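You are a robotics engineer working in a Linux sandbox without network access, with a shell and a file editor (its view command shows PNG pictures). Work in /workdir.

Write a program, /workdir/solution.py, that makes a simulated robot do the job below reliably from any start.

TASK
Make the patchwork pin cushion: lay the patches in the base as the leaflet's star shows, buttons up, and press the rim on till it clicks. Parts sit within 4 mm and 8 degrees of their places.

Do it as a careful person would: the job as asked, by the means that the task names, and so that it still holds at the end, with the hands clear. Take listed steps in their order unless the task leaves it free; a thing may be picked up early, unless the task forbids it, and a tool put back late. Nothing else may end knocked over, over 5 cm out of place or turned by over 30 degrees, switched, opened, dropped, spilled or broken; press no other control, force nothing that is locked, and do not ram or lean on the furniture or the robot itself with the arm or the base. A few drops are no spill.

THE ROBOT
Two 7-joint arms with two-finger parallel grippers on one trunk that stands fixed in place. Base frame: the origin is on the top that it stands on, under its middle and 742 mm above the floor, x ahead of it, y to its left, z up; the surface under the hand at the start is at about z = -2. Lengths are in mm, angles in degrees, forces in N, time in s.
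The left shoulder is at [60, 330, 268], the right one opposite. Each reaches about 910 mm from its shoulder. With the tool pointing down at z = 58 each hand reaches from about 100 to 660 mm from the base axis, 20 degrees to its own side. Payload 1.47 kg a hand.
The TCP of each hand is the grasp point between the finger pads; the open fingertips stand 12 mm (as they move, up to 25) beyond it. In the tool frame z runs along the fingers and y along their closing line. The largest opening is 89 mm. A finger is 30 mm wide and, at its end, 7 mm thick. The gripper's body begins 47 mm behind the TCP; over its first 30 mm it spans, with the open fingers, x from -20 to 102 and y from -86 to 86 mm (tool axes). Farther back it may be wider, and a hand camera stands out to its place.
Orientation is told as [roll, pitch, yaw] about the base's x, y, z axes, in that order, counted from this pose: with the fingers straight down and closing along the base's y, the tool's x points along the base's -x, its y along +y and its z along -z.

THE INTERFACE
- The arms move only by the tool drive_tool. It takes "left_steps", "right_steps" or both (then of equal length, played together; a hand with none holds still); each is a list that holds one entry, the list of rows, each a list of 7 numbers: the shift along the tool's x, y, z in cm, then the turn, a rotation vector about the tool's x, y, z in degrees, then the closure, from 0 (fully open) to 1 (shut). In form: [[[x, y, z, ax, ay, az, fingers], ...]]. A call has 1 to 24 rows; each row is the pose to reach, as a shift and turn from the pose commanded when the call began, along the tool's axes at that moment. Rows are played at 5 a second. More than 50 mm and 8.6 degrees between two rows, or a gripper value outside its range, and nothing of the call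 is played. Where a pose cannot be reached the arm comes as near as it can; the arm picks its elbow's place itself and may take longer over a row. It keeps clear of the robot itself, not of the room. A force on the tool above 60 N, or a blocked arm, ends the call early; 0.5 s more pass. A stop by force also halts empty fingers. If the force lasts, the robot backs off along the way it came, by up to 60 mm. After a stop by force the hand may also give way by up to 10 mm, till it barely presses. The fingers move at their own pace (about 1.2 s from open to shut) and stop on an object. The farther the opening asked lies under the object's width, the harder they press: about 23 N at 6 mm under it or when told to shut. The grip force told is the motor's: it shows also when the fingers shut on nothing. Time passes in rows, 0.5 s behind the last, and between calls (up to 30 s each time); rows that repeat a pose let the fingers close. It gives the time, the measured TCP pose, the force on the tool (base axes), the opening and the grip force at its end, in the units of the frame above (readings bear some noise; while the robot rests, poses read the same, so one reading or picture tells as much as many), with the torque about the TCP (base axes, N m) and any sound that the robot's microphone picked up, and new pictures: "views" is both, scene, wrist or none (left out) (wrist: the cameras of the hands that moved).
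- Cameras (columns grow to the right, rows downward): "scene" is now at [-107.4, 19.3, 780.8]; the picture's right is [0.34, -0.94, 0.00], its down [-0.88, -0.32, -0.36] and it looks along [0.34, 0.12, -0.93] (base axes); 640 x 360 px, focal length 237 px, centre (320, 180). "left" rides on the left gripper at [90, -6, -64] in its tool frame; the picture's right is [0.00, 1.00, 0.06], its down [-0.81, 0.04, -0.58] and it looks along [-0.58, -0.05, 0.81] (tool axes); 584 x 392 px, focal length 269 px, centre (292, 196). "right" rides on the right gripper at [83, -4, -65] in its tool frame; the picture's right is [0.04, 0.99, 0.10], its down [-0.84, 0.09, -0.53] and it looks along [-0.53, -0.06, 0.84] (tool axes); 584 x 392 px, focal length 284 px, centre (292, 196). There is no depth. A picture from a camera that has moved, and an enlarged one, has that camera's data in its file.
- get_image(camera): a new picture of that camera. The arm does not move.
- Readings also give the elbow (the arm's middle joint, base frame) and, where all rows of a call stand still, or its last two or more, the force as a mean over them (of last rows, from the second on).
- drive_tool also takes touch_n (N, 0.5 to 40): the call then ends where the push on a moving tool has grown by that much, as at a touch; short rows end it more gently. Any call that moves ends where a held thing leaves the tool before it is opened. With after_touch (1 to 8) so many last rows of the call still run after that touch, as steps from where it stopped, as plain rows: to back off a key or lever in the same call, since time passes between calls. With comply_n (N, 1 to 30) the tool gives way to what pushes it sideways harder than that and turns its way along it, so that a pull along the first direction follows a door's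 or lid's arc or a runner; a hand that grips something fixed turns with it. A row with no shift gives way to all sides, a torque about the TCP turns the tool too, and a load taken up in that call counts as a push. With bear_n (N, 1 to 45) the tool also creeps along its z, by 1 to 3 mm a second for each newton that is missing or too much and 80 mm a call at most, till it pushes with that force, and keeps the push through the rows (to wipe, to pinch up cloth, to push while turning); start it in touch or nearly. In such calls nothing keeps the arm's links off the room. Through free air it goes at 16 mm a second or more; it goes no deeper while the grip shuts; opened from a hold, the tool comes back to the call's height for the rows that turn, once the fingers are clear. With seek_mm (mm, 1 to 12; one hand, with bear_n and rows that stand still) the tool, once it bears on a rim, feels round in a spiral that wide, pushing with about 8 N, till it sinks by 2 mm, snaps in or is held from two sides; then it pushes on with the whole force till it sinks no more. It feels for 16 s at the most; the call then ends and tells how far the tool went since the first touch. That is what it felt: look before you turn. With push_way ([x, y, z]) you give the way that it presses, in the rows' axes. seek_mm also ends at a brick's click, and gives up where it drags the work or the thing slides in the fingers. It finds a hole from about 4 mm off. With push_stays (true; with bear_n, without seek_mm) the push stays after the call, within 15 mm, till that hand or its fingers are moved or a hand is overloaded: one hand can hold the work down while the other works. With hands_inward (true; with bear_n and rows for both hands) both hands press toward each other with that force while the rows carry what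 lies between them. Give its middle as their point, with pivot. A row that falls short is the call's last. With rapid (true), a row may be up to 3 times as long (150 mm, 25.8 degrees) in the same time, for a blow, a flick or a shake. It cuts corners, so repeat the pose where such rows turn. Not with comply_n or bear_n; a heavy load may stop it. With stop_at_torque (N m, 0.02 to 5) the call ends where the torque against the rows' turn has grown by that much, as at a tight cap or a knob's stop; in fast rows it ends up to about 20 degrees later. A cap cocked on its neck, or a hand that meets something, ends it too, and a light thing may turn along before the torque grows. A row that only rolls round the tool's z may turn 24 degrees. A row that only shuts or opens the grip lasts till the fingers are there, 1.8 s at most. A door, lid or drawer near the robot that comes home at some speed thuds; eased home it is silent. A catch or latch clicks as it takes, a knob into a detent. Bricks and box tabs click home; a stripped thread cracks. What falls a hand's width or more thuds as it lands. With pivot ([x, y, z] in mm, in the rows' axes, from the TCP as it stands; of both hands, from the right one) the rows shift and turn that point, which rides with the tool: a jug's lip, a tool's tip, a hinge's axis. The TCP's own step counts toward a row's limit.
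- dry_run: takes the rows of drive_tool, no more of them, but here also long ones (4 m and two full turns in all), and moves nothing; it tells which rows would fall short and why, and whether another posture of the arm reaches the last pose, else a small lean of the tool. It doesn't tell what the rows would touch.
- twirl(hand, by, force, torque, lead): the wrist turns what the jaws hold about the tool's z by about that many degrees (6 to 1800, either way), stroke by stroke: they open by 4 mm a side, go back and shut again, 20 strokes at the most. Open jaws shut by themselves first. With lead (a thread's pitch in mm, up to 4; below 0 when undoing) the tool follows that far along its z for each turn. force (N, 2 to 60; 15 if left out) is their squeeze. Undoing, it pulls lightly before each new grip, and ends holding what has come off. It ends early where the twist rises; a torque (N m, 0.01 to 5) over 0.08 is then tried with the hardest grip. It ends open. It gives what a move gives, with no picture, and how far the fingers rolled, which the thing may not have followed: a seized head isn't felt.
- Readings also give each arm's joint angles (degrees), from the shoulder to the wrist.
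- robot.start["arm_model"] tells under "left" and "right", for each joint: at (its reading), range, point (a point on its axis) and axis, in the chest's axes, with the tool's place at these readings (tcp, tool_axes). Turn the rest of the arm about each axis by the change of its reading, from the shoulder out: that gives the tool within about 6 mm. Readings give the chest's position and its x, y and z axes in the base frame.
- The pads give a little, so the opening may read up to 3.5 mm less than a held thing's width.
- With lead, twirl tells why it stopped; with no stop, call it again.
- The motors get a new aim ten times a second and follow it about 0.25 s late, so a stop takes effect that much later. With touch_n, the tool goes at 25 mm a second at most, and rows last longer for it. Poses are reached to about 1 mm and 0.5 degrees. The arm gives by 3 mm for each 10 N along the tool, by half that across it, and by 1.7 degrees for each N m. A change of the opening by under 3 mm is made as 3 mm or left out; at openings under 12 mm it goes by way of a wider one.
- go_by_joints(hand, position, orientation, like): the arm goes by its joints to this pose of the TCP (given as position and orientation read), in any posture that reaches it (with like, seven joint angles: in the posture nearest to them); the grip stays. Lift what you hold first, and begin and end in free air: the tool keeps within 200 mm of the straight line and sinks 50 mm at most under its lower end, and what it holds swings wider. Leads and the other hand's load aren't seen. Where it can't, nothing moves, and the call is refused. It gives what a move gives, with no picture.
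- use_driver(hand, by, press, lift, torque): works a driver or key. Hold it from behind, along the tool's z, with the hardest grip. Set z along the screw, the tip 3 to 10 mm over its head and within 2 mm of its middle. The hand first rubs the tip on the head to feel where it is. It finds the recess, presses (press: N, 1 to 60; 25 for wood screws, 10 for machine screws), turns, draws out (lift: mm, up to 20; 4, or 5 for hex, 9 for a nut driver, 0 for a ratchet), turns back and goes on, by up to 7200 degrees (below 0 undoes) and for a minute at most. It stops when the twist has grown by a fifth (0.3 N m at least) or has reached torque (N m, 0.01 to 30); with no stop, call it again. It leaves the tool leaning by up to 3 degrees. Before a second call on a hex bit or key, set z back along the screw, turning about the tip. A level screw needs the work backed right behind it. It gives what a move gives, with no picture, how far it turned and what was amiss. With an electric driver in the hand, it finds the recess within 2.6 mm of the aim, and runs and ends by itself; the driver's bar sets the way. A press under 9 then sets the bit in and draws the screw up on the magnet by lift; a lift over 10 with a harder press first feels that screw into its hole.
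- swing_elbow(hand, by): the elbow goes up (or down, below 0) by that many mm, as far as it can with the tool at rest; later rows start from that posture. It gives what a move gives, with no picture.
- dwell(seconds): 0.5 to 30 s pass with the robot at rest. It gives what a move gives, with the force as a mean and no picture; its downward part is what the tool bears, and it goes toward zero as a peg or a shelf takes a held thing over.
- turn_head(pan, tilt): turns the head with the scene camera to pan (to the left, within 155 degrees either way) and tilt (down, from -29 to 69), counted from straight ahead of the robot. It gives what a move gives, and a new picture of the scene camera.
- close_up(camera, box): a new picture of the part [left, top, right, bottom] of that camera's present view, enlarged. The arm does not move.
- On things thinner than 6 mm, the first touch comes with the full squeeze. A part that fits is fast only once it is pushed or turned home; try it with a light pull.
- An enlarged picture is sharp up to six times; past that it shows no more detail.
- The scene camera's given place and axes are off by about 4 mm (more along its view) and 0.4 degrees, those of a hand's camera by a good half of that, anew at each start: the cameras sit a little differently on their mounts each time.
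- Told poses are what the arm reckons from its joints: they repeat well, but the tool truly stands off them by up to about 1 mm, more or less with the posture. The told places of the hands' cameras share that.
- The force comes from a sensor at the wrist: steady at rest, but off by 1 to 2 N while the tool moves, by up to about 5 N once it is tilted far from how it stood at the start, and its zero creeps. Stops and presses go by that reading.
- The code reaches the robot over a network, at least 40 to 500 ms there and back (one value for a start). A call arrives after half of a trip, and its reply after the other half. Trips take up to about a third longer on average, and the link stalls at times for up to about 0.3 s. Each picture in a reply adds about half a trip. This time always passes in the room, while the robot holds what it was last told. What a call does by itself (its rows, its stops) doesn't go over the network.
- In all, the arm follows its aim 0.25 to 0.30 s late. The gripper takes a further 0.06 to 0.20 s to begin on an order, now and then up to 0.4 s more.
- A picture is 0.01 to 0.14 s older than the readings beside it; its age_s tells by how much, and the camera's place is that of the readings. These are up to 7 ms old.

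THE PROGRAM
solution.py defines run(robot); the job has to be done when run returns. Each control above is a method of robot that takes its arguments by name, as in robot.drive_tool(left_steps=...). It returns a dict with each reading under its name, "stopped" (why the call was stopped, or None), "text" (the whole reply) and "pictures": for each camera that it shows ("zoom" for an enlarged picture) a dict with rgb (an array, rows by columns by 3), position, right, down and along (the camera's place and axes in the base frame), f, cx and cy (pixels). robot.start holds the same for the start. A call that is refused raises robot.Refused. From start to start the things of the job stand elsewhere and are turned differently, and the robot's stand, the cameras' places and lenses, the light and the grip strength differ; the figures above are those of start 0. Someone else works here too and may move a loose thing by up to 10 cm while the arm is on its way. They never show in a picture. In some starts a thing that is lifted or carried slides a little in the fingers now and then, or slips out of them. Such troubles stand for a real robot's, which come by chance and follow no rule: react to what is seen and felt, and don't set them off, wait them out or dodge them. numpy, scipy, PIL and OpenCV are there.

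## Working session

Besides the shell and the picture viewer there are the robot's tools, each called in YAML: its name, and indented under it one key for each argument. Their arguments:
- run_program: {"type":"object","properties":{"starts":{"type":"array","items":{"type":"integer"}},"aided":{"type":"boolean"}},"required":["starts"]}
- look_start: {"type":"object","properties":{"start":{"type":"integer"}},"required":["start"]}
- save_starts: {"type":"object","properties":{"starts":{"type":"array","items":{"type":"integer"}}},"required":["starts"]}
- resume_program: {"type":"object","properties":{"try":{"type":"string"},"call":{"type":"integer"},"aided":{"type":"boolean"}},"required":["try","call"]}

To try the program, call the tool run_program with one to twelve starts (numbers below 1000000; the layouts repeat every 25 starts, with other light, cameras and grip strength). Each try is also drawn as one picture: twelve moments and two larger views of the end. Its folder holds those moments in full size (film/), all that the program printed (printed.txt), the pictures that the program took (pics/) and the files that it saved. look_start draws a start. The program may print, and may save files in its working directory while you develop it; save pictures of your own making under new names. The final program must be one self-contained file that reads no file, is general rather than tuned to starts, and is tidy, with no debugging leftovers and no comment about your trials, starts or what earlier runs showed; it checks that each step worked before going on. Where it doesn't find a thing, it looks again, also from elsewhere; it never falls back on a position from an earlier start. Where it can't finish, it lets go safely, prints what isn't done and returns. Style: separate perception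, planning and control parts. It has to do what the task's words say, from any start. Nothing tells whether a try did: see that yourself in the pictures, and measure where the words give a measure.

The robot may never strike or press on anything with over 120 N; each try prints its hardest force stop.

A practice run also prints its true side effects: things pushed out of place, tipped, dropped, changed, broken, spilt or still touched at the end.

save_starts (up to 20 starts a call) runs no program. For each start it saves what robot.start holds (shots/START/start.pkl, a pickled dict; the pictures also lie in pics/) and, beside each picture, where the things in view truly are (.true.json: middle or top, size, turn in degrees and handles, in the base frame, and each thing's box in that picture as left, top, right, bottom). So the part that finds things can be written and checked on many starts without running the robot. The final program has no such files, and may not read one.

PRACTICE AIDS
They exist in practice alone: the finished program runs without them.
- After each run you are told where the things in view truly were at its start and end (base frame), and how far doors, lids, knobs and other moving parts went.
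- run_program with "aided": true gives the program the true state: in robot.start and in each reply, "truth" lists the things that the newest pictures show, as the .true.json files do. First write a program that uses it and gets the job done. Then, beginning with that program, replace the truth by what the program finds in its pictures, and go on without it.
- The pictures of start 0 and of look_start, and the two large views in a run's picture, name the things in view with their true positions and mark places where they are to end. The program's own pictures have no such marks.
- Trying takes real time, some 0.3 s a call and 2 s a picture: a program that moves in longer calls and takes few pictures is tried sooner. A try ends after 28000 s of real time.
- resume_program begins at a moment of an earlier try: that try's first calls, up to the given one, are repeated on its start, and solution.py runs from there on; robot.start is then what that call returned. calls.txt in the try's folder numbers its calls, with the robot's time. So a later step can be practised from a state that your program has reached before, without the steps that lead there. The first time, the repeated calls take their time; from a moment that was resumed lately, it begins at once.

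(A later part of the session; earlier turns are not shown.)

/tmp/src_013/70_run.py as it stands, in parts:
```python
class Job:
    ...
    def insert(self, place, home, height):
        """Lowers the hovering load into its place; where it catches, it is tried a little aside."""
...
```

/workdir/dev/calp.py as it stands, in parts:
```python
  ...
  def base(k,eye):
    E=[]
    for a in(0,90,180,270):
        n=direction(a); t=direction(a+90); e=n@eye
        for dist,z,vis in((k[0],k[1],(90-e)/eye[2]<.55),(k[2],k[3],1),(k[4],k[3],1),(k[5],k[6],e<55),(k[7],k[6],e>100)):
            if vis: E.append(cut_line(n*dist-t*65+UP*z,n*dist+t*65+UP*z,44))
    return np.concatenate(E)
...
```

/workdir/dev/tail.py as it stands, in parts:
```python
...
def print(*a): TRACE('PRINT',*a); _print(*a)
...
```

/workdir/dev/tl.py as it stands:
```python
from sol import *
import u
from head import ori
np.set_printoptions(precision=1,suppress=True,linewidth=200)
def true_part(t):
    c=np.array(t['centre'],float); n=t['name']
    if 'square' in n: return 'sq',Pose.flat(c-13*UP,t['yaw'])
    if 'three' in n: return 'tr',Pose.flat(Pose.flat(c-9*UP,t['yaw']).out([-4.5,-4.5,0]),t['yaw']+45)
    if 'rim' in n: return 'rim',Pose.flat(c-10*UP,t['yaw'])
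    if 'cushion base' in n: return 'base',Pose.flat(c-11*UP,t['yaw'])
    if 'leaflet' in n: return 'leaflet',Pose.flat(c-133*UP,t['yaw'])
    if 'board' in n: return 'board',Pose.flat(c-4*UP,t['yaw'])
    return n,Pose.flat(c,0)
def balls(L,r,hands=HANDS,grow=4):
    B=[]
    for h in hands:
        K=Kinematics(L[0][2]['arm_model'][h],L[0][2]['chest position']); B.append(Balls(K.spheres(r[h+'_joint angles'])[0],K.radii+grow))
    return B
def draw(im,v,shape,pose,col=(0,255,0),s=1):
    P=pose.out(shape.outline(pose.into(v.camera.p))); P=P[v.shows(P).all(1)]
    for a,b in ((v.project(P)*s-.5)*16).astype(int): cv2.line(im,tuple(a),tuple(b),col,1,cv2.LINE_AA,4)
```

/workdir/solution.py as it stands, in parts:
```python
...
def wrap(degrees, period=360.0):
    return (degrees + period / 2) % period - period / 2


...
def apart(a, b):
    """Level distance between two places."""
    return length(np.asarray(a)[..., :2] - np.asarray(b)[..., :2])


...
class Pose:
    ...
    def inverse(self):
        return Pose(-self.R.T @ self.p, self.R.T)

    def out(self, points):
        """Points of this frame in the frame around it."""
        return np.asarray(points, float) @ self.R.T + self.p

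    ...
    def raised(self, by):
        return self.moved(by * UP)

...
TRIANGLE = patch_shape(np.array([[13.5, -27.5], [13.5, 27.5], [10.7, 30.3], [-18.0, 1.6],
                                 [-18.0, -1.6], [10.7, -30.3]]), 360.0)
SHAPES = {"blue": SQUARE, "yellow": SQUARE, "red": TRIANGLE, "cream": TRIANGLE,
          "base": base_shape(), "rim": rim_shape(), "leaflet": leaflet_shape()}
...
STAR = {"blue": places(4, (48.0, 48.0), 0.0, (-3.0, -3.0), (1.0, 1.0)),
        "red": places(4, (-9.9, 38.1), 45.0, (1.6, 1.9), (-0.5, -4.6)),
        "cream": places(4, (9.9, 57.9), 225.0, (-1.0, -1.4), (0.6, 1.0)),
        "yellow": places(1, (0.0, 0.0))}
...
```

```bash
cd /workdir && ls runs | tail -10; ls runs/048_start125; cat dev/ev.py
```

```text
046_start107
047_start114
048_start125
048_start126
048_start127
048_start128
048_start129
048_start130
048_start131
048_start132
calls.txt
film
film.png
pics
printed.txt
solution.py
# ev.py runs... : final true offsets from the aided log
import sys,glob; sys.path.insert(0,'/workdir/dev')
from tl import *
def offsets(tr,base=None):
    P=[true_part(t) for t in tr]
    sq=[p for k,p in P if k=='sq']
    fr=[p for k,p in P if k=='base'] or [p.raised(-9) for k,p in P if k=='rim' and min(apart(p.p,q.p) for q in sq)<20]
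    if not fr: return None
    base=fr[0]; out={}
    for kind in STAR:
        out[kind]=[]
        for pl in STAR[kind]:
            c=[base.inverse()@p for k,p in P if k==('sq' if SHAPES[kind] is SQUARE else 'tr')]
            if not c: continue
            m=[6.36,0,0] if SHAPES[kind] is TRIANGLE else [0,0,0]
            b=min(c,key=lambda p:apart(p.p,pl.home.p))
            if apart(b.p,pl.home.p)>15: continue
            q=Pose.flat([0,0,0],90*STAR[kind].index(pl))
            out[kind].append([*q.into(b.out(m)-pl.home.out(m)),wrap(b.yaw-pl.home.yaw,SHAPES[kind].period)])
    return out
if __name__=='__main__':
    A={k:[] for k in STAR}
    for a in sys.argv[1:]:
        for d in sorted(glob.glob('/workdir/runs/'+a+'*')):
            L=u.log(d,False)
            for i in range(len(L)-1,0,-1):
                tr=L[i][2].get('truth')
                o=tr and sum('patch' in t['name'] for t in tr)>=13 and offsets(tr)
                if o: break
            if not o: continue
            print(d[14:],i,' | '.join(k[0]+' '+' '.join('(%.0f %.0f%s %.0f°)'%(v[0],v[1],'' if abs(v[2])<2 else ' Z%.0f'%v[2],v[3]) for v in o[k]) for k in o),'MAX %.1f'%max(np.hypot(v[0],v[1]) for k in o for v in o[k]))
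            for k in o: A[k]+=o[k]
    for k in A: print(k,np.mean(A[k],0),np.std(A[k],0))
```

```bash
cd /workdir && head -30 runs/048_start125/calls.txt | cut -c1-220; grep -n -B6 -A3 "left the tool" runs/048_start12[56]/calls.txt | cut -c1-260 | head -80
```

```text
1 1.4 s drive_tool
2 2.7 s drive_tool
3 3.9 s go_by_joints
4 6.8 s go_by_joints
5 9.7 s go_by_joints
6 11.0 s turn_head
7 21.0 s close_up
8 24.1 s close_up
9 25.0 s close_up
10 25.9 s close_up
11 27.1 s close_up
12 28.3 s close_up
13 29.6 s close_up
14 30.8 s close_up
15 32.1 s close_up
16 35.2 s go_by_joints
17 38.3 s go_by_joints
18 38.4 s close_up
19 41.5 s go_by_joints
20 41.5 s close_up
21 44.1 s go_by_joints
22 44.2 s close_up
23 48.7 s go_by_joints
24 48.8 s close_up
25 50.6 s drive_tool
26 53.7 s drive_tool
27 54.7 s drive_tool
28 56.5 s drive_tool
29 57.7 s drive_tool
30 59.4 s drive_tool
```

View /workdir/runs/048_start125/film.png

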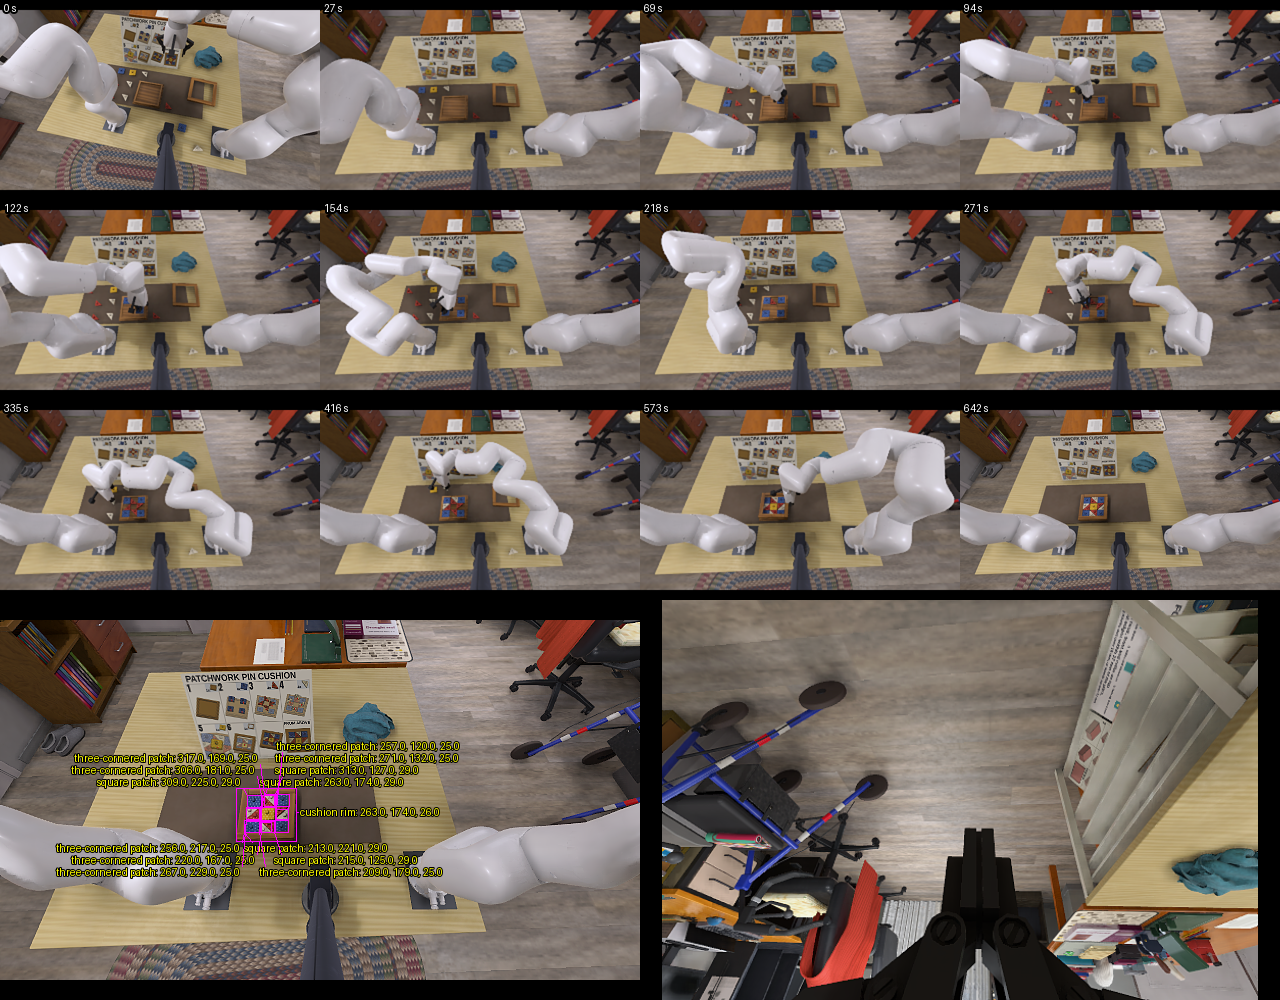

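```bash
cd /workdir && cat dev/tl.py | head -40; grep -h "left the tool" runs/0[0-4]*/printed.txt | sed 's/(.*//' | sort | uniq -c; grep -l "left the tool" runs/*/printed.txt | tr '\n' ' '; cat runs/048_start125/printed.txt
```

```text
from sol import *
import u
from head import ori
np.set_printoptions(precision=1,suppress=True,linewidth=200)
def true_part(t):
    c=np.array(t['centre'],float); n=t['name']
    if 'square' in n: return 'sq',Pose.flat(c-13*UP,t['yaw'])
    if 'three' in n: return 'tr',Pose.flat(Pose.flat(c-9*UP,t['yaw']).out([-4.5,-4.5,0]),t['yaw']+45)
    if 'rim' in n: return 'rim',Pose.flat(c-10*UP,t['yaw'])
    if 'cushion base' in n: return 'base',Pose.flat(c-11*UP,t['yaw'])
    if 'leaflet' in n: return 'leaflet',Pose.flat(c-133*UP,t['yaw'])
    if 'board' in n: return 'board',Pose.flat(c-4*UP,t['yaw'])
    return n,Pose.flat(c,0)
def balls(L,r,hands=HANDS,grow=4):
    B=[]
    for h in hands:
        K=Kinematics(L[0][2]['arm_model'][h],L[0][2]['chest position']); B.append(Balls(K.spheres(r[h+'_joint angles'])[0],K.radii+grow))
    return B
def draw(im,v,shape,pose,col=(0,255,0),s=1):
    P=pose.out(shape.outline(pose.into(v.camera.p))); P=P[v.shows(P).all(1)]
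    for a,b in ((v.project(P)*s-.5)*16).astype(int): cv2.line(im,tuple(a),tuple(b),col,1,cv2.LINE_AA,4)
      1 <run_path>.Setback: stopped in row 5 
      2 Setback: stopped 
      3 Setback: stopped in row 1 
      2 Setback: stopped in row 2 
      1 Setback: stopped in row 3 
      1 Setback: stopped in row 4 
     11 Setback: stopped in row 5 
      3 Setback: stopped in row 6 
      1 Setback: stopped in row 7 
      2 Setback: stopped in row 8 
      1 Setback: stopped in row 9 
      1 Trying again: stopped in row 6 
      1 Trying again: stopped in row 8 
      1 stopped in row 5 
runs/018_start1/printed.txt runs/019_start2/printed.txt runs/020_start2/printed.txt runs/022_start11/printed.txt runs/022_start12/printed.txt runs/022_start15/printed.txt runs/028_start16/printed.txt runs/028_start19/printed.txt runs/028_start22/printed.txt runs/028_start24/printed.txt runs/028_start5/printed.txt runs/039_start106/printed.txt runs/040_start105/printed.txt runs/042_start120/printed.txt runs/042_start122/printed.txt runs/044_start75/printed.txt runs/044_start81/printed.txt runs/048_start125/printed.txt runs/048_start126/printed.txt runs/048_start129/printed.txt runs/048_start130/printed.txt runs/048_start131/printed.txt runs/048_start132/printed.txt Setback: stopped in row 5 (right hand): the held thing left the tool; the commanded pose is now the measured one
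Setback: a cream patch slipped out of the fingers
Setback: stopped in row 5 (right hand): the held thing left the tool; the commanded pose is now the measured one
Setback: a yellow patch slipped out of the fingers
The pin cushion is made.
```

```bash
cd /workdir && cat > dev/ev2.py <<'E'
# ev2.py file : each line "start: x y z yaw; ..." 5 squares, 8 triangles, rim
import sys; sys.path.insert(0,'/workdir/dev')
from ev import *
for line in open(sys.argv[1]):
    if ':' not in line: continue
    s,rest=line.split(':'); V=[list(map(float,x.split())) for x in rest.split(';')]
    assert len(V)==14,(s,len(V))
    tr=[dict(name=n,centre=v[:3],yaw=v[3]) for n,v in zip(['square']*5+['three']*8+['rim'],V)]
    P=[true_part(t)[1] for t in tr]; base=P[-1].raised(-9)
    kinds=['yellow']+['blue']*4+['red']*4+['cream']*4; used=set(); D=[];A=[];Z=[]
    for k,p in zip(kinds,P):
        b=base.inverse()@p; pl=min(STAR[k],key=lambda pl:apart(pl.home.p,b.p)); used.add(id(pl))
        m=[6.36,0,0] if SHAPES[k] is TRIANGLE else [0,0,0]
        D.append(max(apart(b.out(m),pl.home.out(m)),apart(b.p,pl.home.p))); A.append(abs(wrap(b.yaw-pl.home.yaw,SHAPES[k].period))); Z.append(abs(b.p[2]-pl.home.p[2]))
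    print(s,'places',len(used),'max shift %.1f (%s) turn %.0f dz %.0f'%(max(D),kinds[int(np.argmax(D))],max(A),max(Z)),'rim below squares',V[0][2]-V[-1][2])
E
cat > dev/r048.txt <<'E'
125: 263 174 29 -88;213 221 29 -179;313 127 29 -179;309 225 29 -88;215 125 29 -178;256 217 25 2;306 181 25 -89;220 167 25 92;271 132 25 -179;317 169 25 91;209 179 25 -88;267 229 25 -178;257 120 25 1;263 174 26 91
126: 342 -148 23 -78;285 -110 23 -79;380 -92 23 -79;303 -206 23 101;399 -188 23 -79;356 -190 19 -170;383 -133 19 -80;301 -164 19 100;326 -108 19 10;396 -145 19 99;345 -202 19 10;337 -94 19 -169;287 -153 19 -79;342 -149 20 -169
127: 593 -7 24 -12;630 -65 24 78;535 -45 24 78;649 30 24 167;555 49 24 77;636 -10 20 -102;595 35 20 -11;589 -52 20 168;549 -5 20 78;541 11 20 -103;609 45 20 169;575 -60 20 -12;645 -25 20 78;592 -8 21 168
128: 318 72 27 -10;275 125 27 -6;372 116 27 -96;265 29 27 84;362 19 27 174;316 116 23 -6;363 75 23 -96;275 69 23 84;320 29 23 174;371 60 23 84;265 84 23 -94;305 19 23 -6;330 125 23 174;319 72 24 -6
129: 297 55 23 -80;258 -2 23 10;336 112 23 -80;354 16 23 -80;241 94 23 9;255 40 19 100;338 69 19 -80;311 14 19 -170;282 97 19 10;299 1 19 10;294 109 19 -170;352 57 19 100;242 52 19 -80;297 55 20 10
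130: 328 155 30 -97;272 114 30 173;369 101 30 172;285 210 30 172;381 197 30 -98;326 200 26 -8;370 156 26 -97;282 155 26 83;328 112 26 172;340 209 26 172;275 170 26 -99;315 102 26 -7;380 141 26 83;327 155 27 -8
131: 569 13 25 76;534 72 25 76;510 -21 25 76;628 48 25 76;604 -46 25 76;613 9 21 -105;525 19 21 75;564 -31 21 165;573 56 21 -15;549 -37 21 -15;589 65 21 167;518 34 21 -105;620 -6 21 75;569 13 22 166
132: 568 19 29 84;524 72 29 84;514 -24 29 84;621 63 29 174;611 -34 29 85;611 22 25 -95;565 63 25 -6;569 -25 25 174;524 17 25 84;621 7 25 83;579 73 25 175;514 31 25 -96;555 -33 25 -6;568 20 26 -6
E
python3 dev/ev2.py dev/r048.txt; cmp solution.py runs/048_start125/solution.py && echo same
```

```text
125 places 13 max shift 2.5 (blue) turn 1 dz 1 rim below squares 3.0
126 places 13 max shift 2.7 (red) turn 2 dz 1 rim below squares 3.0
127 places 13 max shift 2.7 (cream) turn 1 dz 1 rim below squares 3.0
128 places 13 max shift 3.1 (cream) turn 4 dz 1 rim below squares 3.0
129 places 13 max shift 2.5 (red) turn 1 dz 1 rim below squares 3.0
130 places 13 max shift 2.6 (red) turn 1 dz 1 rim below squares 3.0
131 places 13 max shift 2.9 (cream) turn 1 dz 1 rim below squares 3.0
132 places 13 max shift 2.3 (red) turn 1 dz 1 rim below squares 3.0
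same
```

run_program:
  starts: [133,134,135,136,137,138,139,140,141]

```text
start 133: the program ran to its end; ended at 800 s after 431 calls; force stops 0; side effects: none; picture: runs/049_start133/film.png
truly, at the start (base frame, mm): square patch middle [390.0, 227.0, 12.0], turned -77.0 degrees; square patch middle [165.0, 364.0, 12.0], turned -87.0 degrees; square patch middle [379.0, 311.0, 12.0], turned -78.0 degrees; square patch middle [33.0, -214.0, 4.0], turned -54.0 degrees; square patch middle [264.0, 377.0, 12.0], turned -86.0 degrees; three-cornered patch middle [171.0, 290.0, 8.0], turned -79.0 degrees; three-cornered patch middle [219.0, -97.0, 8.0], turned -81.0 degrees; three-cornered patch middle [362.0, 397.0, 8.0], turned -86.0 degrees; three-cornered patch middle [270.0, 303.0, 8.0], turned -78.0 degrees; three-cornered patch middle [189.0, 197.0, 8.0], turned 93.0 degrees; three-cornered patch middle [122.0, -217.0, 0.0], turned 73.0 degrees; three-cornered patch middle [295.0, 211.0, 8.0], turned 95.0 degrees; three-cornered patch middle [408.0, 138.0, 8.0], turned 101.0 degrees; cushion rim middle [431.0, -176.0, 9.0], turned 101.0 degrees; pin cushion leaflet middle [569.0, 194.0, 124.0], turned -79.0 degrees; weighted cushion base middle [266.0, 55.0, 10.0], turned -83.0 degrees
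truly, at the end (base frame, mm): square patch middle [267.0, 54.0, 22.0], turned -82.0 degrees; square patch middle [225.0, 0.0, 22.0], turned 7.0 degrees; square patch middle [308.0, 110.0, 22.0], turned 7.0 degrees; square patch middle [321.0, 13.0, 22.0], turned -83.0 degrees; square patch middle [212.0, 97.0, 22.0], turned 7.0 degrees; three-cornered patch middle [254.0, 97.0, 18.0], turned 8.0 degrees; three-cornered patch middle [279.0, 12.0, 18.0], turned -173.0 degrees; three-cornered patch middle [226.0, 42.0, 18.0], turned 97.0 degrees; three-cornered patch middle [310.0, 67.0, 18.0], turned -83.0 degrees; three-cornered patch middle [321.0, 54.0, 18.0], turned 97.0 degrees; three-cornered patch middle [211.0, 54.0, 18.0], turned -83.0 degrees; three-cornered patch middle [268.0, 0.0, 18.0], turned 9.0 degrees; three-cornered patch middle [266.0, 109.0, 18.0], turned -173.0 degrees; cushion rim middle [266.0, 55.0, 19.0], turned 7.0 degrees
The pin cushion is made.

start 134: the program ran to its end; ended at 709 s after 358 calls; force stops 0; side effects: none; picture: runs/049_start134/film.png
truly, at the start (base frame, mm): square patch middle [413.0, 198.0, 14.0], turned 30.0 degrees; square patch middle [582.0, -246.0, 14.0], turned 79.0 degrees; square patch middle [388.0, -141.0, 14.0], turned 88.0 degrees; square patch middle [900.0, 314.0, 6.0], turned 139.0 degrees; square patch middle [483.0, -234.0, 14.0], turned 80.0 degrees; three-cornered patch middle [595.0, -173.0, 10.0], turned 87.0 degrees; three-cornered patch middle [646.0, 214.0, 10.0], turned 85.0 degrees; three-cornered patch middle [383.0, -228.0, 10.0], turned 80.0 degrees; three-cornered patch middle [496.0, -160.0, 10.0], turned 88.0 degrees; three-cornered patch middle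 [601.0, -78.0, 10.0], turned -101.0 degrees; three-cornered patch middle [753.0, 302.0, 2.0], turned -116.0 degrees; three-cornered patch middle [495.0, -66.0, 10.0], turned -99.0 degrees; three-cornered patch middle [404.0, 34.0, 10.0], turned -93.0 degrees; cushion rim middle [467.0, 360.0, 11.0], turned 82.0 degrees; pin cushion leaflet middle [213.0, -3.0, 126.0], turned 89.0 degrees; brown project board middle [518.0, 84.0, -3.0], turned 83.0 degrees
truly, at the end (base frame, mm): square patch middle [563.0, 79.0, 24.0], turned -7.0 degrees; square patch middle [520.0, 133.0, 24.0], turned 83.0 degrees; square patch middle [508.0, 36.0, 24.0], turned 83.0 degrees; square patch middle [617.0, 121.0, 24.0], turned -7.0 degrees; square patch middle [605.0, 24.0, 24.0], turned 83.0 degrees; three-cornered patch middle [607.0, 80.0, 20.0], turned -97.0 degrees; three-cornered patch middle [519.0, 78.0, 20.0], turned 83.0 degrees; three-cornered patch middle [565.0, 37.0, 20.0], turned 173.0 degrees; three-cornered patch middle [561.0, 122.0, 20.0], turned -6.0 degrees; three-cornered patch middle [549.0, 26.0, 20.0], turned -6.0 degrees; three-cornered patch middle [615.0, 66.0, 20.0], turned 82.0 degrees; three-cornered patch middle [510.0, 93.0, 20.0], turned -96.0 degrees; three-cornered patch middle [576.0, 131.0, 20.0], turned 172.0 degrees; cushion rim middle [563.0, 79.0, 21.0], turned 173.0 degrees
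The pin cushion is made.

start 135: the program ran to its end; ended at 750 s after 400 calls; force stops 0; side effects: none; picture: runs/049_start135/film.png
truly, at the start (base frame, mm): square patch middle [454.0, 160.0, 15.0], turned -85.0 degrees; square patch middle [251.0, 327.0, 15.0], turned -95.0 degrees; square patch middle [455.0, 245.0, 15.0], turned -86.0 degrees; square patch middle [-1.0, -224.0, 7.0], turned 86.0 degrees; square patch middle [351.0, 326.0, 15.0], turned -94.0 degrees; three-cornered patch middle [246.0, 253.0, 11.0], turned -87.0 degrees; three-cornered patch middle [180.0, -206.0, 3.0], turned 168.0 degrees; three-cornered patch middle [450.0, 332.0, 11.0], turned -94.0 degrees; three-cornered patch middle [346.0, 252.0, 11.0], turned -86.0 degrees; three-cornered patch middle [252.0, 158.0, 11.0], turned 85.0 degrees; three-cornered patch middle [96.0, -231.0, 3.0], turned 96.0 degrees; three-cornered patch middle [358.0, 158.0, 11.0], turned 87.0 degrees; three-cornered patch middle [460.0, 70.0, 11.0], turned 93.0 degrees; cushion rim middle [447.0, -304.0, 11.0], turned -5.0 degrees; pin cushion leaflet middle [647.0, 93.0, 127.0], turned -92.0 degrees; brown project board middle [353.0, 6.0, -2.0], turned -91.0 degrees
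truly, at the end (base frame, mm): square patch middle [309.0, 7.0, 25.0], turned -91.0 degrees; square patch middle [260.0, 55.0, 25.0], turned -91.0 degrees; square patch middle [358.0, 55.0, 25.0], turned -91.0 degrees; square patch middle [259.0, -42.0, 25.0], turned -1.0 degrees; square patch middle [357.0, -43.0, 25.0], turned -91.0 degrees; three-cornered patch middle [303.0, 50.0, 21.0], turned -1.0 degrees; three-cornered patch middle [315.0, -37.0, 21.0], turned 179.0 degrees; three-cornered patch middle [266.0, 1.0, 21.0], turned 89.0 degrees; three-cornered patch middle [352.0, 13.0, 21.0], turned -91.0 degrees; three-cornered patch middle [302.0, -48.0, 21.0], turned 0.0 degrees; three-cornered patch middle [315.0, 61.0, 21.0], turned 179.0 degrees; three-cornered patch middle [254.0, 11.0, 21.0], turned -91.0 degrees; three-cornered patch middle [362.0, -2.0, 21.0], turned 89.0 degrees; cushion rim middle [308.0, 6.0, 22.0], turned -1.0 degrees
Setback: the right arm fell short
The pin cushion is made.

start 136: the program ran to its end; ended at 709 s after 407 calls; force stops 0; side effects: none; picture: runs/049_start136/film.png
truly, at the start (base frame, mm): square patch middle [336.0, -167.0, 14.0], turned 36.0 degrees; square patch middle [296.0, -428.0, 14.0], turned 26.0 degrees; square patch middle [262.0, -210.0, 14.0], turned 35.0 degrees; square patch middle [906.0, -355.0, 6.0], turned -93.0 degrees; square patch middle [246.0, -341.0, 14.0], turned 27.0 degrees; three-cornered patch middle [363.0, -393.0, 10.0], turned 34.0 degrees; three-cornered patch middle [672.0, -292.0, 2.0], turned 61.0 degrees; three-cornered patch middle [190.0, -258.0, 10.0], turned 27.0 degrees; three-cornered patch middle [313.0, -307.0, 10.0], turned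 35.0 degrees; three-cornered patch middle [441.0, -341.0, 10.0], turned -154.0 degrees; three-cornered patch middle [890.0, -189.0, 2.0], turned -72.0 degrees; three-cornered patch middle [387.0, -249.0, 10.0], turned -152.0 degrees; three-cornered patch middle [411.0, -116.0, 10.0], turned -146.0 degrees; cushion rim middle [756.0, 4.0, 11.0], turned -9.0 degrees; pin cushion leaflet middle [357.0, 74.0, 126.0], turned 27.0 degrees; brown project board middle [520.0, -176.0, -3.0], turned 30.0 degrees
truly, at the end (base frame, mm): square patch middle [544.0, -215.0, 24.0], turned 30.0 degrees; square patch middle [526.0, -281.0, 24.0], turned 30.0 degrees; square patch middle [477.0, -197.0, 24.0], turned 30.0 degrees; square patch middle [610.0, -232.0, 24.0], turned -60.0 degrees; square patch middle [561.0, -148.0, 24.0], turned 30.0 degrees; three-cornered patch middle [579.0, -188.0, 20.0], turned -60.0 degrees; three-cornered patch middle [515.0, -181.0, 20.0], turned 30.0 degrees; three-cornered patch middle [571.0, -248.0, 20.0], turned -150.0 degrees; three-cornered patch middle [509.0, -243.0, 20.0], turned 120.0 degrees; three-cornered patch middle [523.0, -165.0, 20.0], turned -151.0 degrees; three-cornered patch middle [594.0, -193.0, 20.0], turned 120.0 degrees; three-cornered patch middle [492.0, -236.0, 20.0], turned -60.0 degrees; three-cornered patch middle [564.0, -265.0, 20.0], turned 30.0 degrees; cushion rim middle [544.0, -215.0, 21.0], turned -60.0 degrees; pencil middle [31.0, 783.0, 6.0], turned 120.0 degrees; pencil middle [17.0, 775.0, 6.0], turned 120.0 degrees
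truly, parts that move: hole punch lever turns from 0 (shut) to 60 (open) degrees: -0 at the start, -0 to -0 on the way, -0 at the end
Setback: the right arm fell short
Setback: the right arm fell short
The pin cushion is made.

start 137: the program ran to its end; ended at 588 s after 354 calls; force stops 0; side effects: none; picture: runs/049_start137/film.png
truly, at the start (base frame, mm): square patch middle [446.0, -163.0, 18.0], turned 90.0 degrees; square patch middle [634.0, -348.0, 18.0], turned 80.0 degrees; square patch middle [438.0, -248.0, 18.0], turned 89.0 degrees; square patch middle [793.0, 200.0, 10.0], turned -134.0 degrees; square patch middle [534.0, -338.0, 18.0], turned 81.0 degrees; three-cornered patch middle [645.0, -274.0, 14.0], turned 88.0 degrees; three-cornered patch middle [686.0, 114.0, 14.0], turned 86.0 degrees; three-cornered patch middle [434.0, -335.0, 14.0], turned 81.0 degrees; three-cornered patch middle [545.0, -264.0, 14.0], turned 89.0 degrees; three-cornered patch middle [648.0, -180.0, 14.0], turned -100.0 degrees; three-cornered patch middle [865.0, 316.0, 6.0], turned 98.0 degrees; three-cornered patch middle [542.0, -169.0, 14.0], turned -98.0 degrees; three-cornered patch middle [448.0, -73.0, 14.0], turned -92.0 degrees; cushion rim middle [523.0, 335.0, 14.0], turned -78.0 degrees; pin cushion leaflet middle [264.0, -44.0, 130.0], turned 90.0 degrees; brown project board middle [561.0, -19.0, 1.0], turned 84.0 degrees
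truly, at the end (base frame, mm): square patch middle [606.0, -25.0, 28.0], turned 84.0 degrees; square patch middle [563.0, 30.0, 28.0], turned 84.0 degrees; square patch middle [660.0, 20.0, 28.0], turned 84.0 degrees; square patch middle [650.0, -77.0, 28.0], turned 174.0 degrees; square patch middle [553.0, -67.0, 28.0], turned 84.0 degrees; three-cornered patch middle [651.0, -21.0, 24.0], turned -96.0 degrees; three-cornered patch middle [604.0, 20.0, 24.0], turned -6.0 degrees; three-cornered patch middle [609.0, -68.0, 24.0], turned 174.0 degrees; three-cornered patch middle [563.0, -26.0, 24.0], turned 84.0 degrees; three-cornered patch middle [553.0, -11.0, 24.0], turned -96.0 degrees; three-cornered patch middle [617.0, 30.0, 24.0], turned 176.0 degrees; three-cornered patch middle [593.0, -77.0, 24.0], turned -6.0 degrees; three-cornered patch middle [659.0, -36.0, 24.0], turned 83.0 degrees; cushion rim middle [606.0, -24.0, 25.0], turned -6.0 degrees
The pin cushion is made.

start 138: the program ran to its end; ended at 677 s after 365 calls; force stops 0; side effects: none; picture: runs/049_start138/film.png
truly, at the start (base frame, mm): square patch middle [417.0, -161.0, 20.0], turned 90.0 degrees; square patch middle [604.0, -346.0, 20.0], turned 80.0 degrees; square patch middle [408.0, -246.0, 20.0], turned 89.0 degrees; square patch middle [890.0, 205.0, 12.0], turned 157.0 degrees; square patch middle [504.0, -336.0, 20.0], turned 81.0 degrees; three-cornered patch middle [615.0, -272.0, 15.0], turned 88.0 degrees; three-cornered patch middle [716.0, 113.0, 7.0], turned -81.0 degrees; three-cornered patch middle [405.0, -332.0, 15.0], turned 81.0 degrees; three-cornered patch middle [516.0, -262.0, 15.0], turned 89.0 degrees; three-cornered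 patch middle [619.0, -178.0, 15.0], turned -100.0 degrees; three-cornered patch middle [805.0, 233.0, 7.0], turned -135.0 degrees; three-cornered patch middle [513.0, -168.0, 15.0], turned -98.0 degrees; three-cornered patch middle [419.0, -70.0, 15.0], turned -92.0 degrees; cushion rim middle [508.0, 250.0, 16.0], turned -5.0 degrees; pin cushion leaflet middle [255.0, -57.0, 131.0], turned 85.0 degrees; brown project board middle [532.0, -17.0, 3.0], turned 84.0 degrees
truly, at the end (base frame, mm): square patch middle [578.0, -22.0, 30.0], turned 84.0 degrees; square patch middle [534.0, 31.0, 30.0], turned 84.0 degrees; square patch middle [524.0, -66.0, 30.0], turned 84.0 degrees; square patch middle [631.0, 22.0, 30.0], turned 84.0 degrees; square patch middle [621.0, -75.0, 30.0], turned 85.0 degrees; three-cornered patch middle [574.0, 22.0, 25.0], turned -6.0 degrees; three-cornered patch middle [621.0, -19.0, 25.0], turned -96.0 degrees; three-cornered patch middle [579.0, -67.0, 25.0], turned 174.0 degrees; three-cornered patch middle [534.0, -23.0, 25.0], turned 84.0 degrees; three-cornered patch middle [630.0, -34.0, 25.0], turned 84.0 degrees; three-cornered patch middle [590.0, 32.0, 25.0], turned 173.0 degrees; three-cornered patch middle [523.0, -11.0, 25.0], turned -96.0 degrees; three-cornered patch middle [564.0, -75.0, 25.0], turned -6.0 degrees; cushion rim middle [577.0, -22.0, 26.0], turned 84.0 degrees
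The pin cushion is made.

start 139: the program ran to its end; ended at 783 s after 420 calls; force stops 0; side effects: none; picture: runs/049_start139/film.png
truly, at the start (base frame, mm): square patch middle [347.0, -117.0, 16.0], turned 28.0 degrees; square patch middle [675.0, -431.0, 16.0], turned 100.0 degrees; square patch middle [457.0, -404.0, 16.0], turned 109.0 degrees; square patch middle [519.0, 260.0, 10.0], turned 141.0 degrees; square patch middle [578.0, -456.0, 16.0], turned 101.0 degrees; three-cornered patch middle [660.0, -358.0, 12.0], turned 108.0 degrees; three-cornered patch middle [566.0, 20.0, 12.0], turned 106.0 degrees; three-cornered patch middle [484.0, -487.0, 12.0], turned 101.0 degrees; three-cornered patch middle [564.0, -383.0, 12.0], turned 109.0 degrees; three-cornered patch middle [631.0, -268.0, 12.0], turned -80.0 degrees; three-cornered patch middle [631.0, 222.0, 4.0], turned 140.0 degrees; three-cornered patch middle [528.0, -295.0, 12.0], turned -78.0 degrees; three-cornered patch middle [407.0, -236.0, 12.0], turned -72.0 degrees; cushion rim middle [353.0, 80.0, 13.0], turned 129.0 degrees; pin cushion leaflet middle [243.0, -314.0, 128.0], turned 104.0 degrees; brown project board middle [494.0, -147.0, -1.0], turned 104.0 degrees
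truly, at the end (base frame, mm): square patch middle [538.0, -136.0, 26.0], turned 14.0 degrees; square patch middle [573.0, -77.0, 26.0], turned -166.0 degrees; square patch middle [503.0, -195.0, 26.0], turned 104.0 degrees; square patch middle [479.0, -101.0, 26.0], turned 104.0 degrees; square patch middle [598.0, -171.0, 26.0], turned 104.0 degrees; three-cornered patch middle [579.0, -119.0, 22.0], turned -75.0 degrees; three-cornered patch middle [522.0, -96.0, 22.0], turned 14.0 degrees; three-cornered patch middle [556.0, -176.0, 22.0], turned -166.0 degrees; three-cornered patch middle [498.0, -152.0, 22.0], turned 104.0 degrees; three-cornered patch middle [544.0, -190.0, 22.0], turned 14.0 degrees; three-cornered patch middle [593.0, -127.0, 22.0], turned 105.0 degrees; three-cornered patch middle [484.0, -143.0, 22.0], turned -75.0 degrees; three-cornered patch middle [531.0, -82.0, 22.0], turned -167.0 degrees; cushion rim middle [538.0, -136.0, 23.0], turned -76.0 degrees
Setback: stopped in row 5 (right hand): the held thing left the tool; the commanded pose is now the measured one
Setback: a blue patch slipped out of the fingers
Setback: the rim does not come down on the wall
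The pin cushion is made.

start 140: the program ran to its end; ended at 608 s after 385 calls; force stops 0; side effects: none; picture: runs/049_start140/film.png
truly, at the start (base frame, mm): square patch middle [342.0, -154.0, 15.0], turned 17.0 degrees; square patch middle [259.0, -170.0, 15.0], turned 16.0 degrees; square patch middle [838.0, -504.0, 7.0], turned 36.0 degrees; square patch middle [200.0, -289.0, 15.0], turned 8.0 degrees; three-cornered patch middle [293.0, -376.0, 11.0], turned 15.0 degrees; three-cornered patch middle [739.0, -353.0, 3.0], turned 64.0 degrees; three-cornered patch middle [175.0, -192.0, 11.0], turned 8.0 degrees; three-cornered patch middle [274.0, -279.0, 11.0], turned 16.0 degrees; three-cornered patch middle [385.0, -352.0, 11.0], turned -173.0 degrees; three-cornered patch middle [840.0, -397.0, 3.0], turned 144.0 degrees; three-cornered patch middle [364.0, -248.0, 11.0], turned -171.0 degrees; three-cornered patch middle [430.0, -130.0, 11.0], turned -165.0 degrees; cushion rim middle [742.0, -73.0, 12.0], turned -166.0 degrees; pin cushion leaflet middle [352.0, 35.0, 127.0], turned 9.0 degrees; brown project board middle [513.0, -223.0, -2.0], turned 11.0 degrees; weighted cushion base middle [522.0, -267.0, 13.0], turned 11.0 degrees
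truly, at the end (base frame, mm): square patch middle [523.0, -268.0, 25.0], turned 11.0 degrees; square patch middle [484.0, -325.0, 25.0], turned 101.0 degrees; square patch middle [465.0, -230.0, 25.0], turned 10.0 degrees; square patch middle [579.0, -307.0, 25.0], turned -79.0 degrees; square patch middle [561.0, -211.0, 25.0], turned 101.0 degrees; three-cornered patch middle [564.0, -253.0, 21.0], turned -79.0 degrees; three-cornered patch middle [507.0, -227.0, 21.0], turned 11.0 degrees; three-cornered patch middle [538.0, -309.0, 21.0], turned -169.0 degrees; three-cornered patch middle [481.0, -283.0, 21.0], turned 101.0 degrees; three-cornered patch middle [526.0, -322.0, 21.0], turned 12.0 degrees; three-cornered patch middle [577.0, -263.0, 21.0], turned 104.0 degrees; three-cornered patch middle [469.0, -271.0, 21.0], turned -80.0 degrees; three-cornered patch middle [518.0, -214.0, 21.0], turned -169.0 degrees; cushion rim middle [522.0, -268.0, 22.0], turned 101.0 degrees; crank pencil sharpener crank middle [260.0, 899.0, 107.0], turned to 0.0 degrees (shut 0.0, open 360.0); crank pencil sharpener middle [249.0, 953.0, 59.0], turned -79.0 degrees
truly, parts that move: hole punch lever turns from 0 (shut) to 60 (open) degrees: -0 at the start, -0 to -0 on the way, -0 at the end; crank pencil sharpener crank turns from 0 (shut) to 360 (open) degrees: 0 at the start, 0 to 0 on the way, 0 at the end; seal embosser lever turns from 0 (shut) to 60 (open) degrees: -0 at the start, -0 to -0 on the way, -0 at the end
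Setback: a cream patch is not where it was seen
The pin cushion is made.

start 141: the program ran to its end; ended at 602 s after 351 calls; force stops 0; side effects: none; picture: runs/049_start141/film.png
truly, at the start (base frame, mm): square patch middle [420.0, -110.0, 17.0], turned 92.0 degrees; square patch middle [611.0, -291.0, 17.0], turned 82.0 degrees; square patch middle [413.0, -195.0, 17.0], turned 91.0 degrees; square patch middle [879.0, 373.0, 9.0], turned -18.0 degrees; square patch middle [512.0, -283.0, 17.0], turned 83.0 degrees; three-cornered patch middle [621.0, -217.0, 13.0], turned 90.0 degrees; three-cornered patch middle [716.0, 194.0, 5.0], turned -95.0 degrees; three-cornered patch middle [412.0, -282.0, 13.0], turned 83.0 degrees; three-cornered patch middle [521.0, -209.0, 13.0], turned 91.0 degrees; three-cornered patch middle [622.0, -122.0, 13.0], turned -98.0 degrees; three-cornered patch middle [765.0, 330.0, 5.0], turned -134.0 degrees; three-cornered patch middle [516.0, -114.0, 13.0], turned -96.0 degrees; three-cornered patch middle [420.0, -19.0, 13.0], turned -90.0 degrees; cushion rim middle [467.0, 317.0, 14.0], turned -99.0 degrees; pin cushion leaflet middle [237.0, -12.0, 129.0], turned 90.0 degrees; brown project board middle [532.0, 37.0, 0.0], turned 86.0 degrees
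truly, at the end (base frame, mm): square patch middle [577.0, 33.0, 27.0], turned 86.0 degrees; square patch middle [532.0, 85.0, 27.0], turned 85.0 degrees; square patch middle [524.0, -12.0, 27.0], turned 86.0 degrees; square patch middle [629.0, 78.0, 27.0], turned -95.0 degrees; square patch middle [622.0, -19.0, 27.0], turned 86.0 degrees; three-cornered patch middle [573.0, 76.0, 23.0], turned -4.0 degrees; three-cornered patch middle [620.0, 37.0, 23.0], turned -94.0 degrees; three-cornered patch middle [579.0, -11.0, 23.0], turned 176.0 degrees; three-cornered patch middle [534.0, 30.0, 23.0], turned 86.0 degrees; three-cornered patch middle [565.0, -20.0, 23.0], turned -5.0 degrees; three-cornered patch middle [588.0, 86.0, 23.0], turned 175.0 degrees; three-cornered patch middle [523.0, 43.0, 23.0], turned -95.0 degrees; three-cornered patch middle [631.0, 23.0, 23.0], turned 86.0 degrees; cushion rim middle [577.0, 33.0, 24.0], turned -4.0 degrees
The pin cushion is made.
```

```bash
cd /workdir && cat > dev/r049.txt <<'E'
133: 267 54 22 -82;225 0 22 7;308 110 22 7;321 13 22 -83;212 97 22 7;254 97 18 8;279 12 18 -173;226 42 18 97;310 67 18 -83;321 54 18 97;211 54 18 -83;268 0 18 9;266 109 18 -173;266 55 19 7
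134: 563 79 24 -7;520 133 24 83;508 36 24 83;617 121 24 -7;605 24 24 83;607 80 20 -97;519 78 20 83;565 37 20 173;561 122 20 -6;549 26 20 -6;615 66 20 82;510 93 20 -96;576 131 20 172;563 79 21 173
135: 309 7 25 -91;260 55 25 -91;358 55 25 -91;259 -42 25 -1;357 -43 25 -91;303 50 21 -1;315 -37 21 179;266 1 21 89;352 13 21 -91;302 -48 21 0;315 61 21 179;254 11 21 -91;362 -2 21 89;308 6 22 -1
136: 544 -215 24 30;526 -281 24 30;477 -197 24 30;610 -232 24 -60;561 -148 24 30;579 -188 20 -60;515 -181 20 30;571 -248 20 -150;509 -243 20 120;523 -165 20 -151;594 -193 20 120;492 -236 20 -60;564 -265 20 30;544 -215 21 -60
137: 606 -25 28 84;563 30 28 84;660 20 28 84;650 -77 28 174;553 -67 28 84;651 -21 24 -96;604 20 24 -6;609 -68 24 174;563 -26 24 84;553 -11 24 -96;617 30 24 176;593 -77 24 -6;659 -36 24 83;606 -24 25 -6
138: 578 -22 30 84;534 31 30 84;524 -66 30 84;631 22 30 84;621 -75 30 85;574 22 25 -6;621 -19 25 -96;579 -67 25 174;534 -23 25 84;630 -34 25 84;590 32 25 173;523 -11 25 -96;564 -75 25 -6;577 -22 26 84
139: 538 -136 26 14;573 -77 26 -166;503 -195 26 104;479 -101 26 104;598 -171 26 104;579 -119 22 -75;522 -96 22 14;556 -176 22 -166;498 -152 22 104;544 -190 22 14;593 -127 22 105;484 -143 22 -75;531 -82 22 -167;538 -136 23 -76
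140: 523 -268 25 11;484 -325 25 101;465 -230 25 10;579 -307 25 -79;561 -211 25 101;564 -253 21 -79;507 -227 21 11;538 -309 21 -169;481 -283 21 101;526 -322 21 12;577 -263 21 104;469 -271 21 -80;518 -214 21 -169;522 -268 22 101
141: 577 33 27 86;532 85 27 85;524 -12 27 86;629 78 27 -95;622 -19 27 86;573 76 23 -4;620 37 23 -94;579 -11 23 176;534 30 23 86;565 -20 23 -5;588 86 23 175;523 43 23 -95;631 23 23 86;577 33 24 -4
E
python3 dev/ev2.py dev/r049.txt; ls runs/049_start139/pics | grep png | tail -24 | tr '\n' ' '; cat dev/pic.py
```

```text
133 places 13 max shift 2.9 (red) turn 2 dz 1 rim below squares 3.0
134 places 13 max shift 2.2 (cream) turn 1 dz 1 rim below squares 3.0
135 places 13 max shift 2.7 (red) turn 1 dz 1 rim below squares 3.0
136 places 13 max shift 3.2 (cream) turn 1 dz 1 rim below squares 3.0
137 places 13 max shift 2.9 (red) turn 2 dz 1 rim below squares 3.0
138 places 13 max shift 2.5 (cream) turn 1 dz 1 rim below squares 4.0
139 places 13 max shift 2.5 (red) turn 1 dz 1 rim below squares 3.0
140 places 13 max shift 2.6 (red) turn 3 dz 1 rim below squares 3.0
141 places 13 max shift 3.0 (cream) turn 1 dz 1 rim below squares 3.0
333_zoom.png 339_zoom.png 340_zoom.png 345_zoom.png 346_zoom.png 351_zoom.png 352_zoom.png 358_zoom.png 362_zoom.png 374_zoom.png 383_zoom.png 384_zoom.png 386_zoom.png 387_zoom.png 392_zoom.png 394_zoom.png 397_zoom.png 406_zoom.png 420_zoom.png 423_zoom.png 431_zoom.png 439_zoom.png 447_zoom.png 455_zoom.png # pic.py run call... : montage of pictures of these calls
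import sys; sys.path.insert(0,'/workdir/dev')
import u,cv2,numpy as np
d='/workdir/runs/'+sys.argv[1]; L=u.log(d); nc=int(sys.argv[2]); T=[]
for c in sys.argv[3:]:
    c=int(c)
    while not L[c][2].get('pictures'): c-=1
    p=list(L[c][2]['pictures'].values())[0]; im=cv2.imread(p['file']); s=560/max(im.shape[:2]); im=cv2.resize(im,None,fx=s,fy=s,interpolation=cv2.INTER_AREA)
    t=np.zeros((560,560,3),'u1'); t[:im.shape[0],:im.shape[1]]=im; cv2.putText(t,'#%d'%c,(4,16),0,0.55,(0,255,0),2); T.append((t,im.shape[0]))
H=max(h for t,h in T); T=[t[:H] for t,h in T]
while len(T)%nc: T.append(T[0]*0)
cv2.imwrite('/workdir/dev/m.png',np.vstack([np.hstack(T[i:i+nc]) for i in range(0,len(T),nc)]))
```

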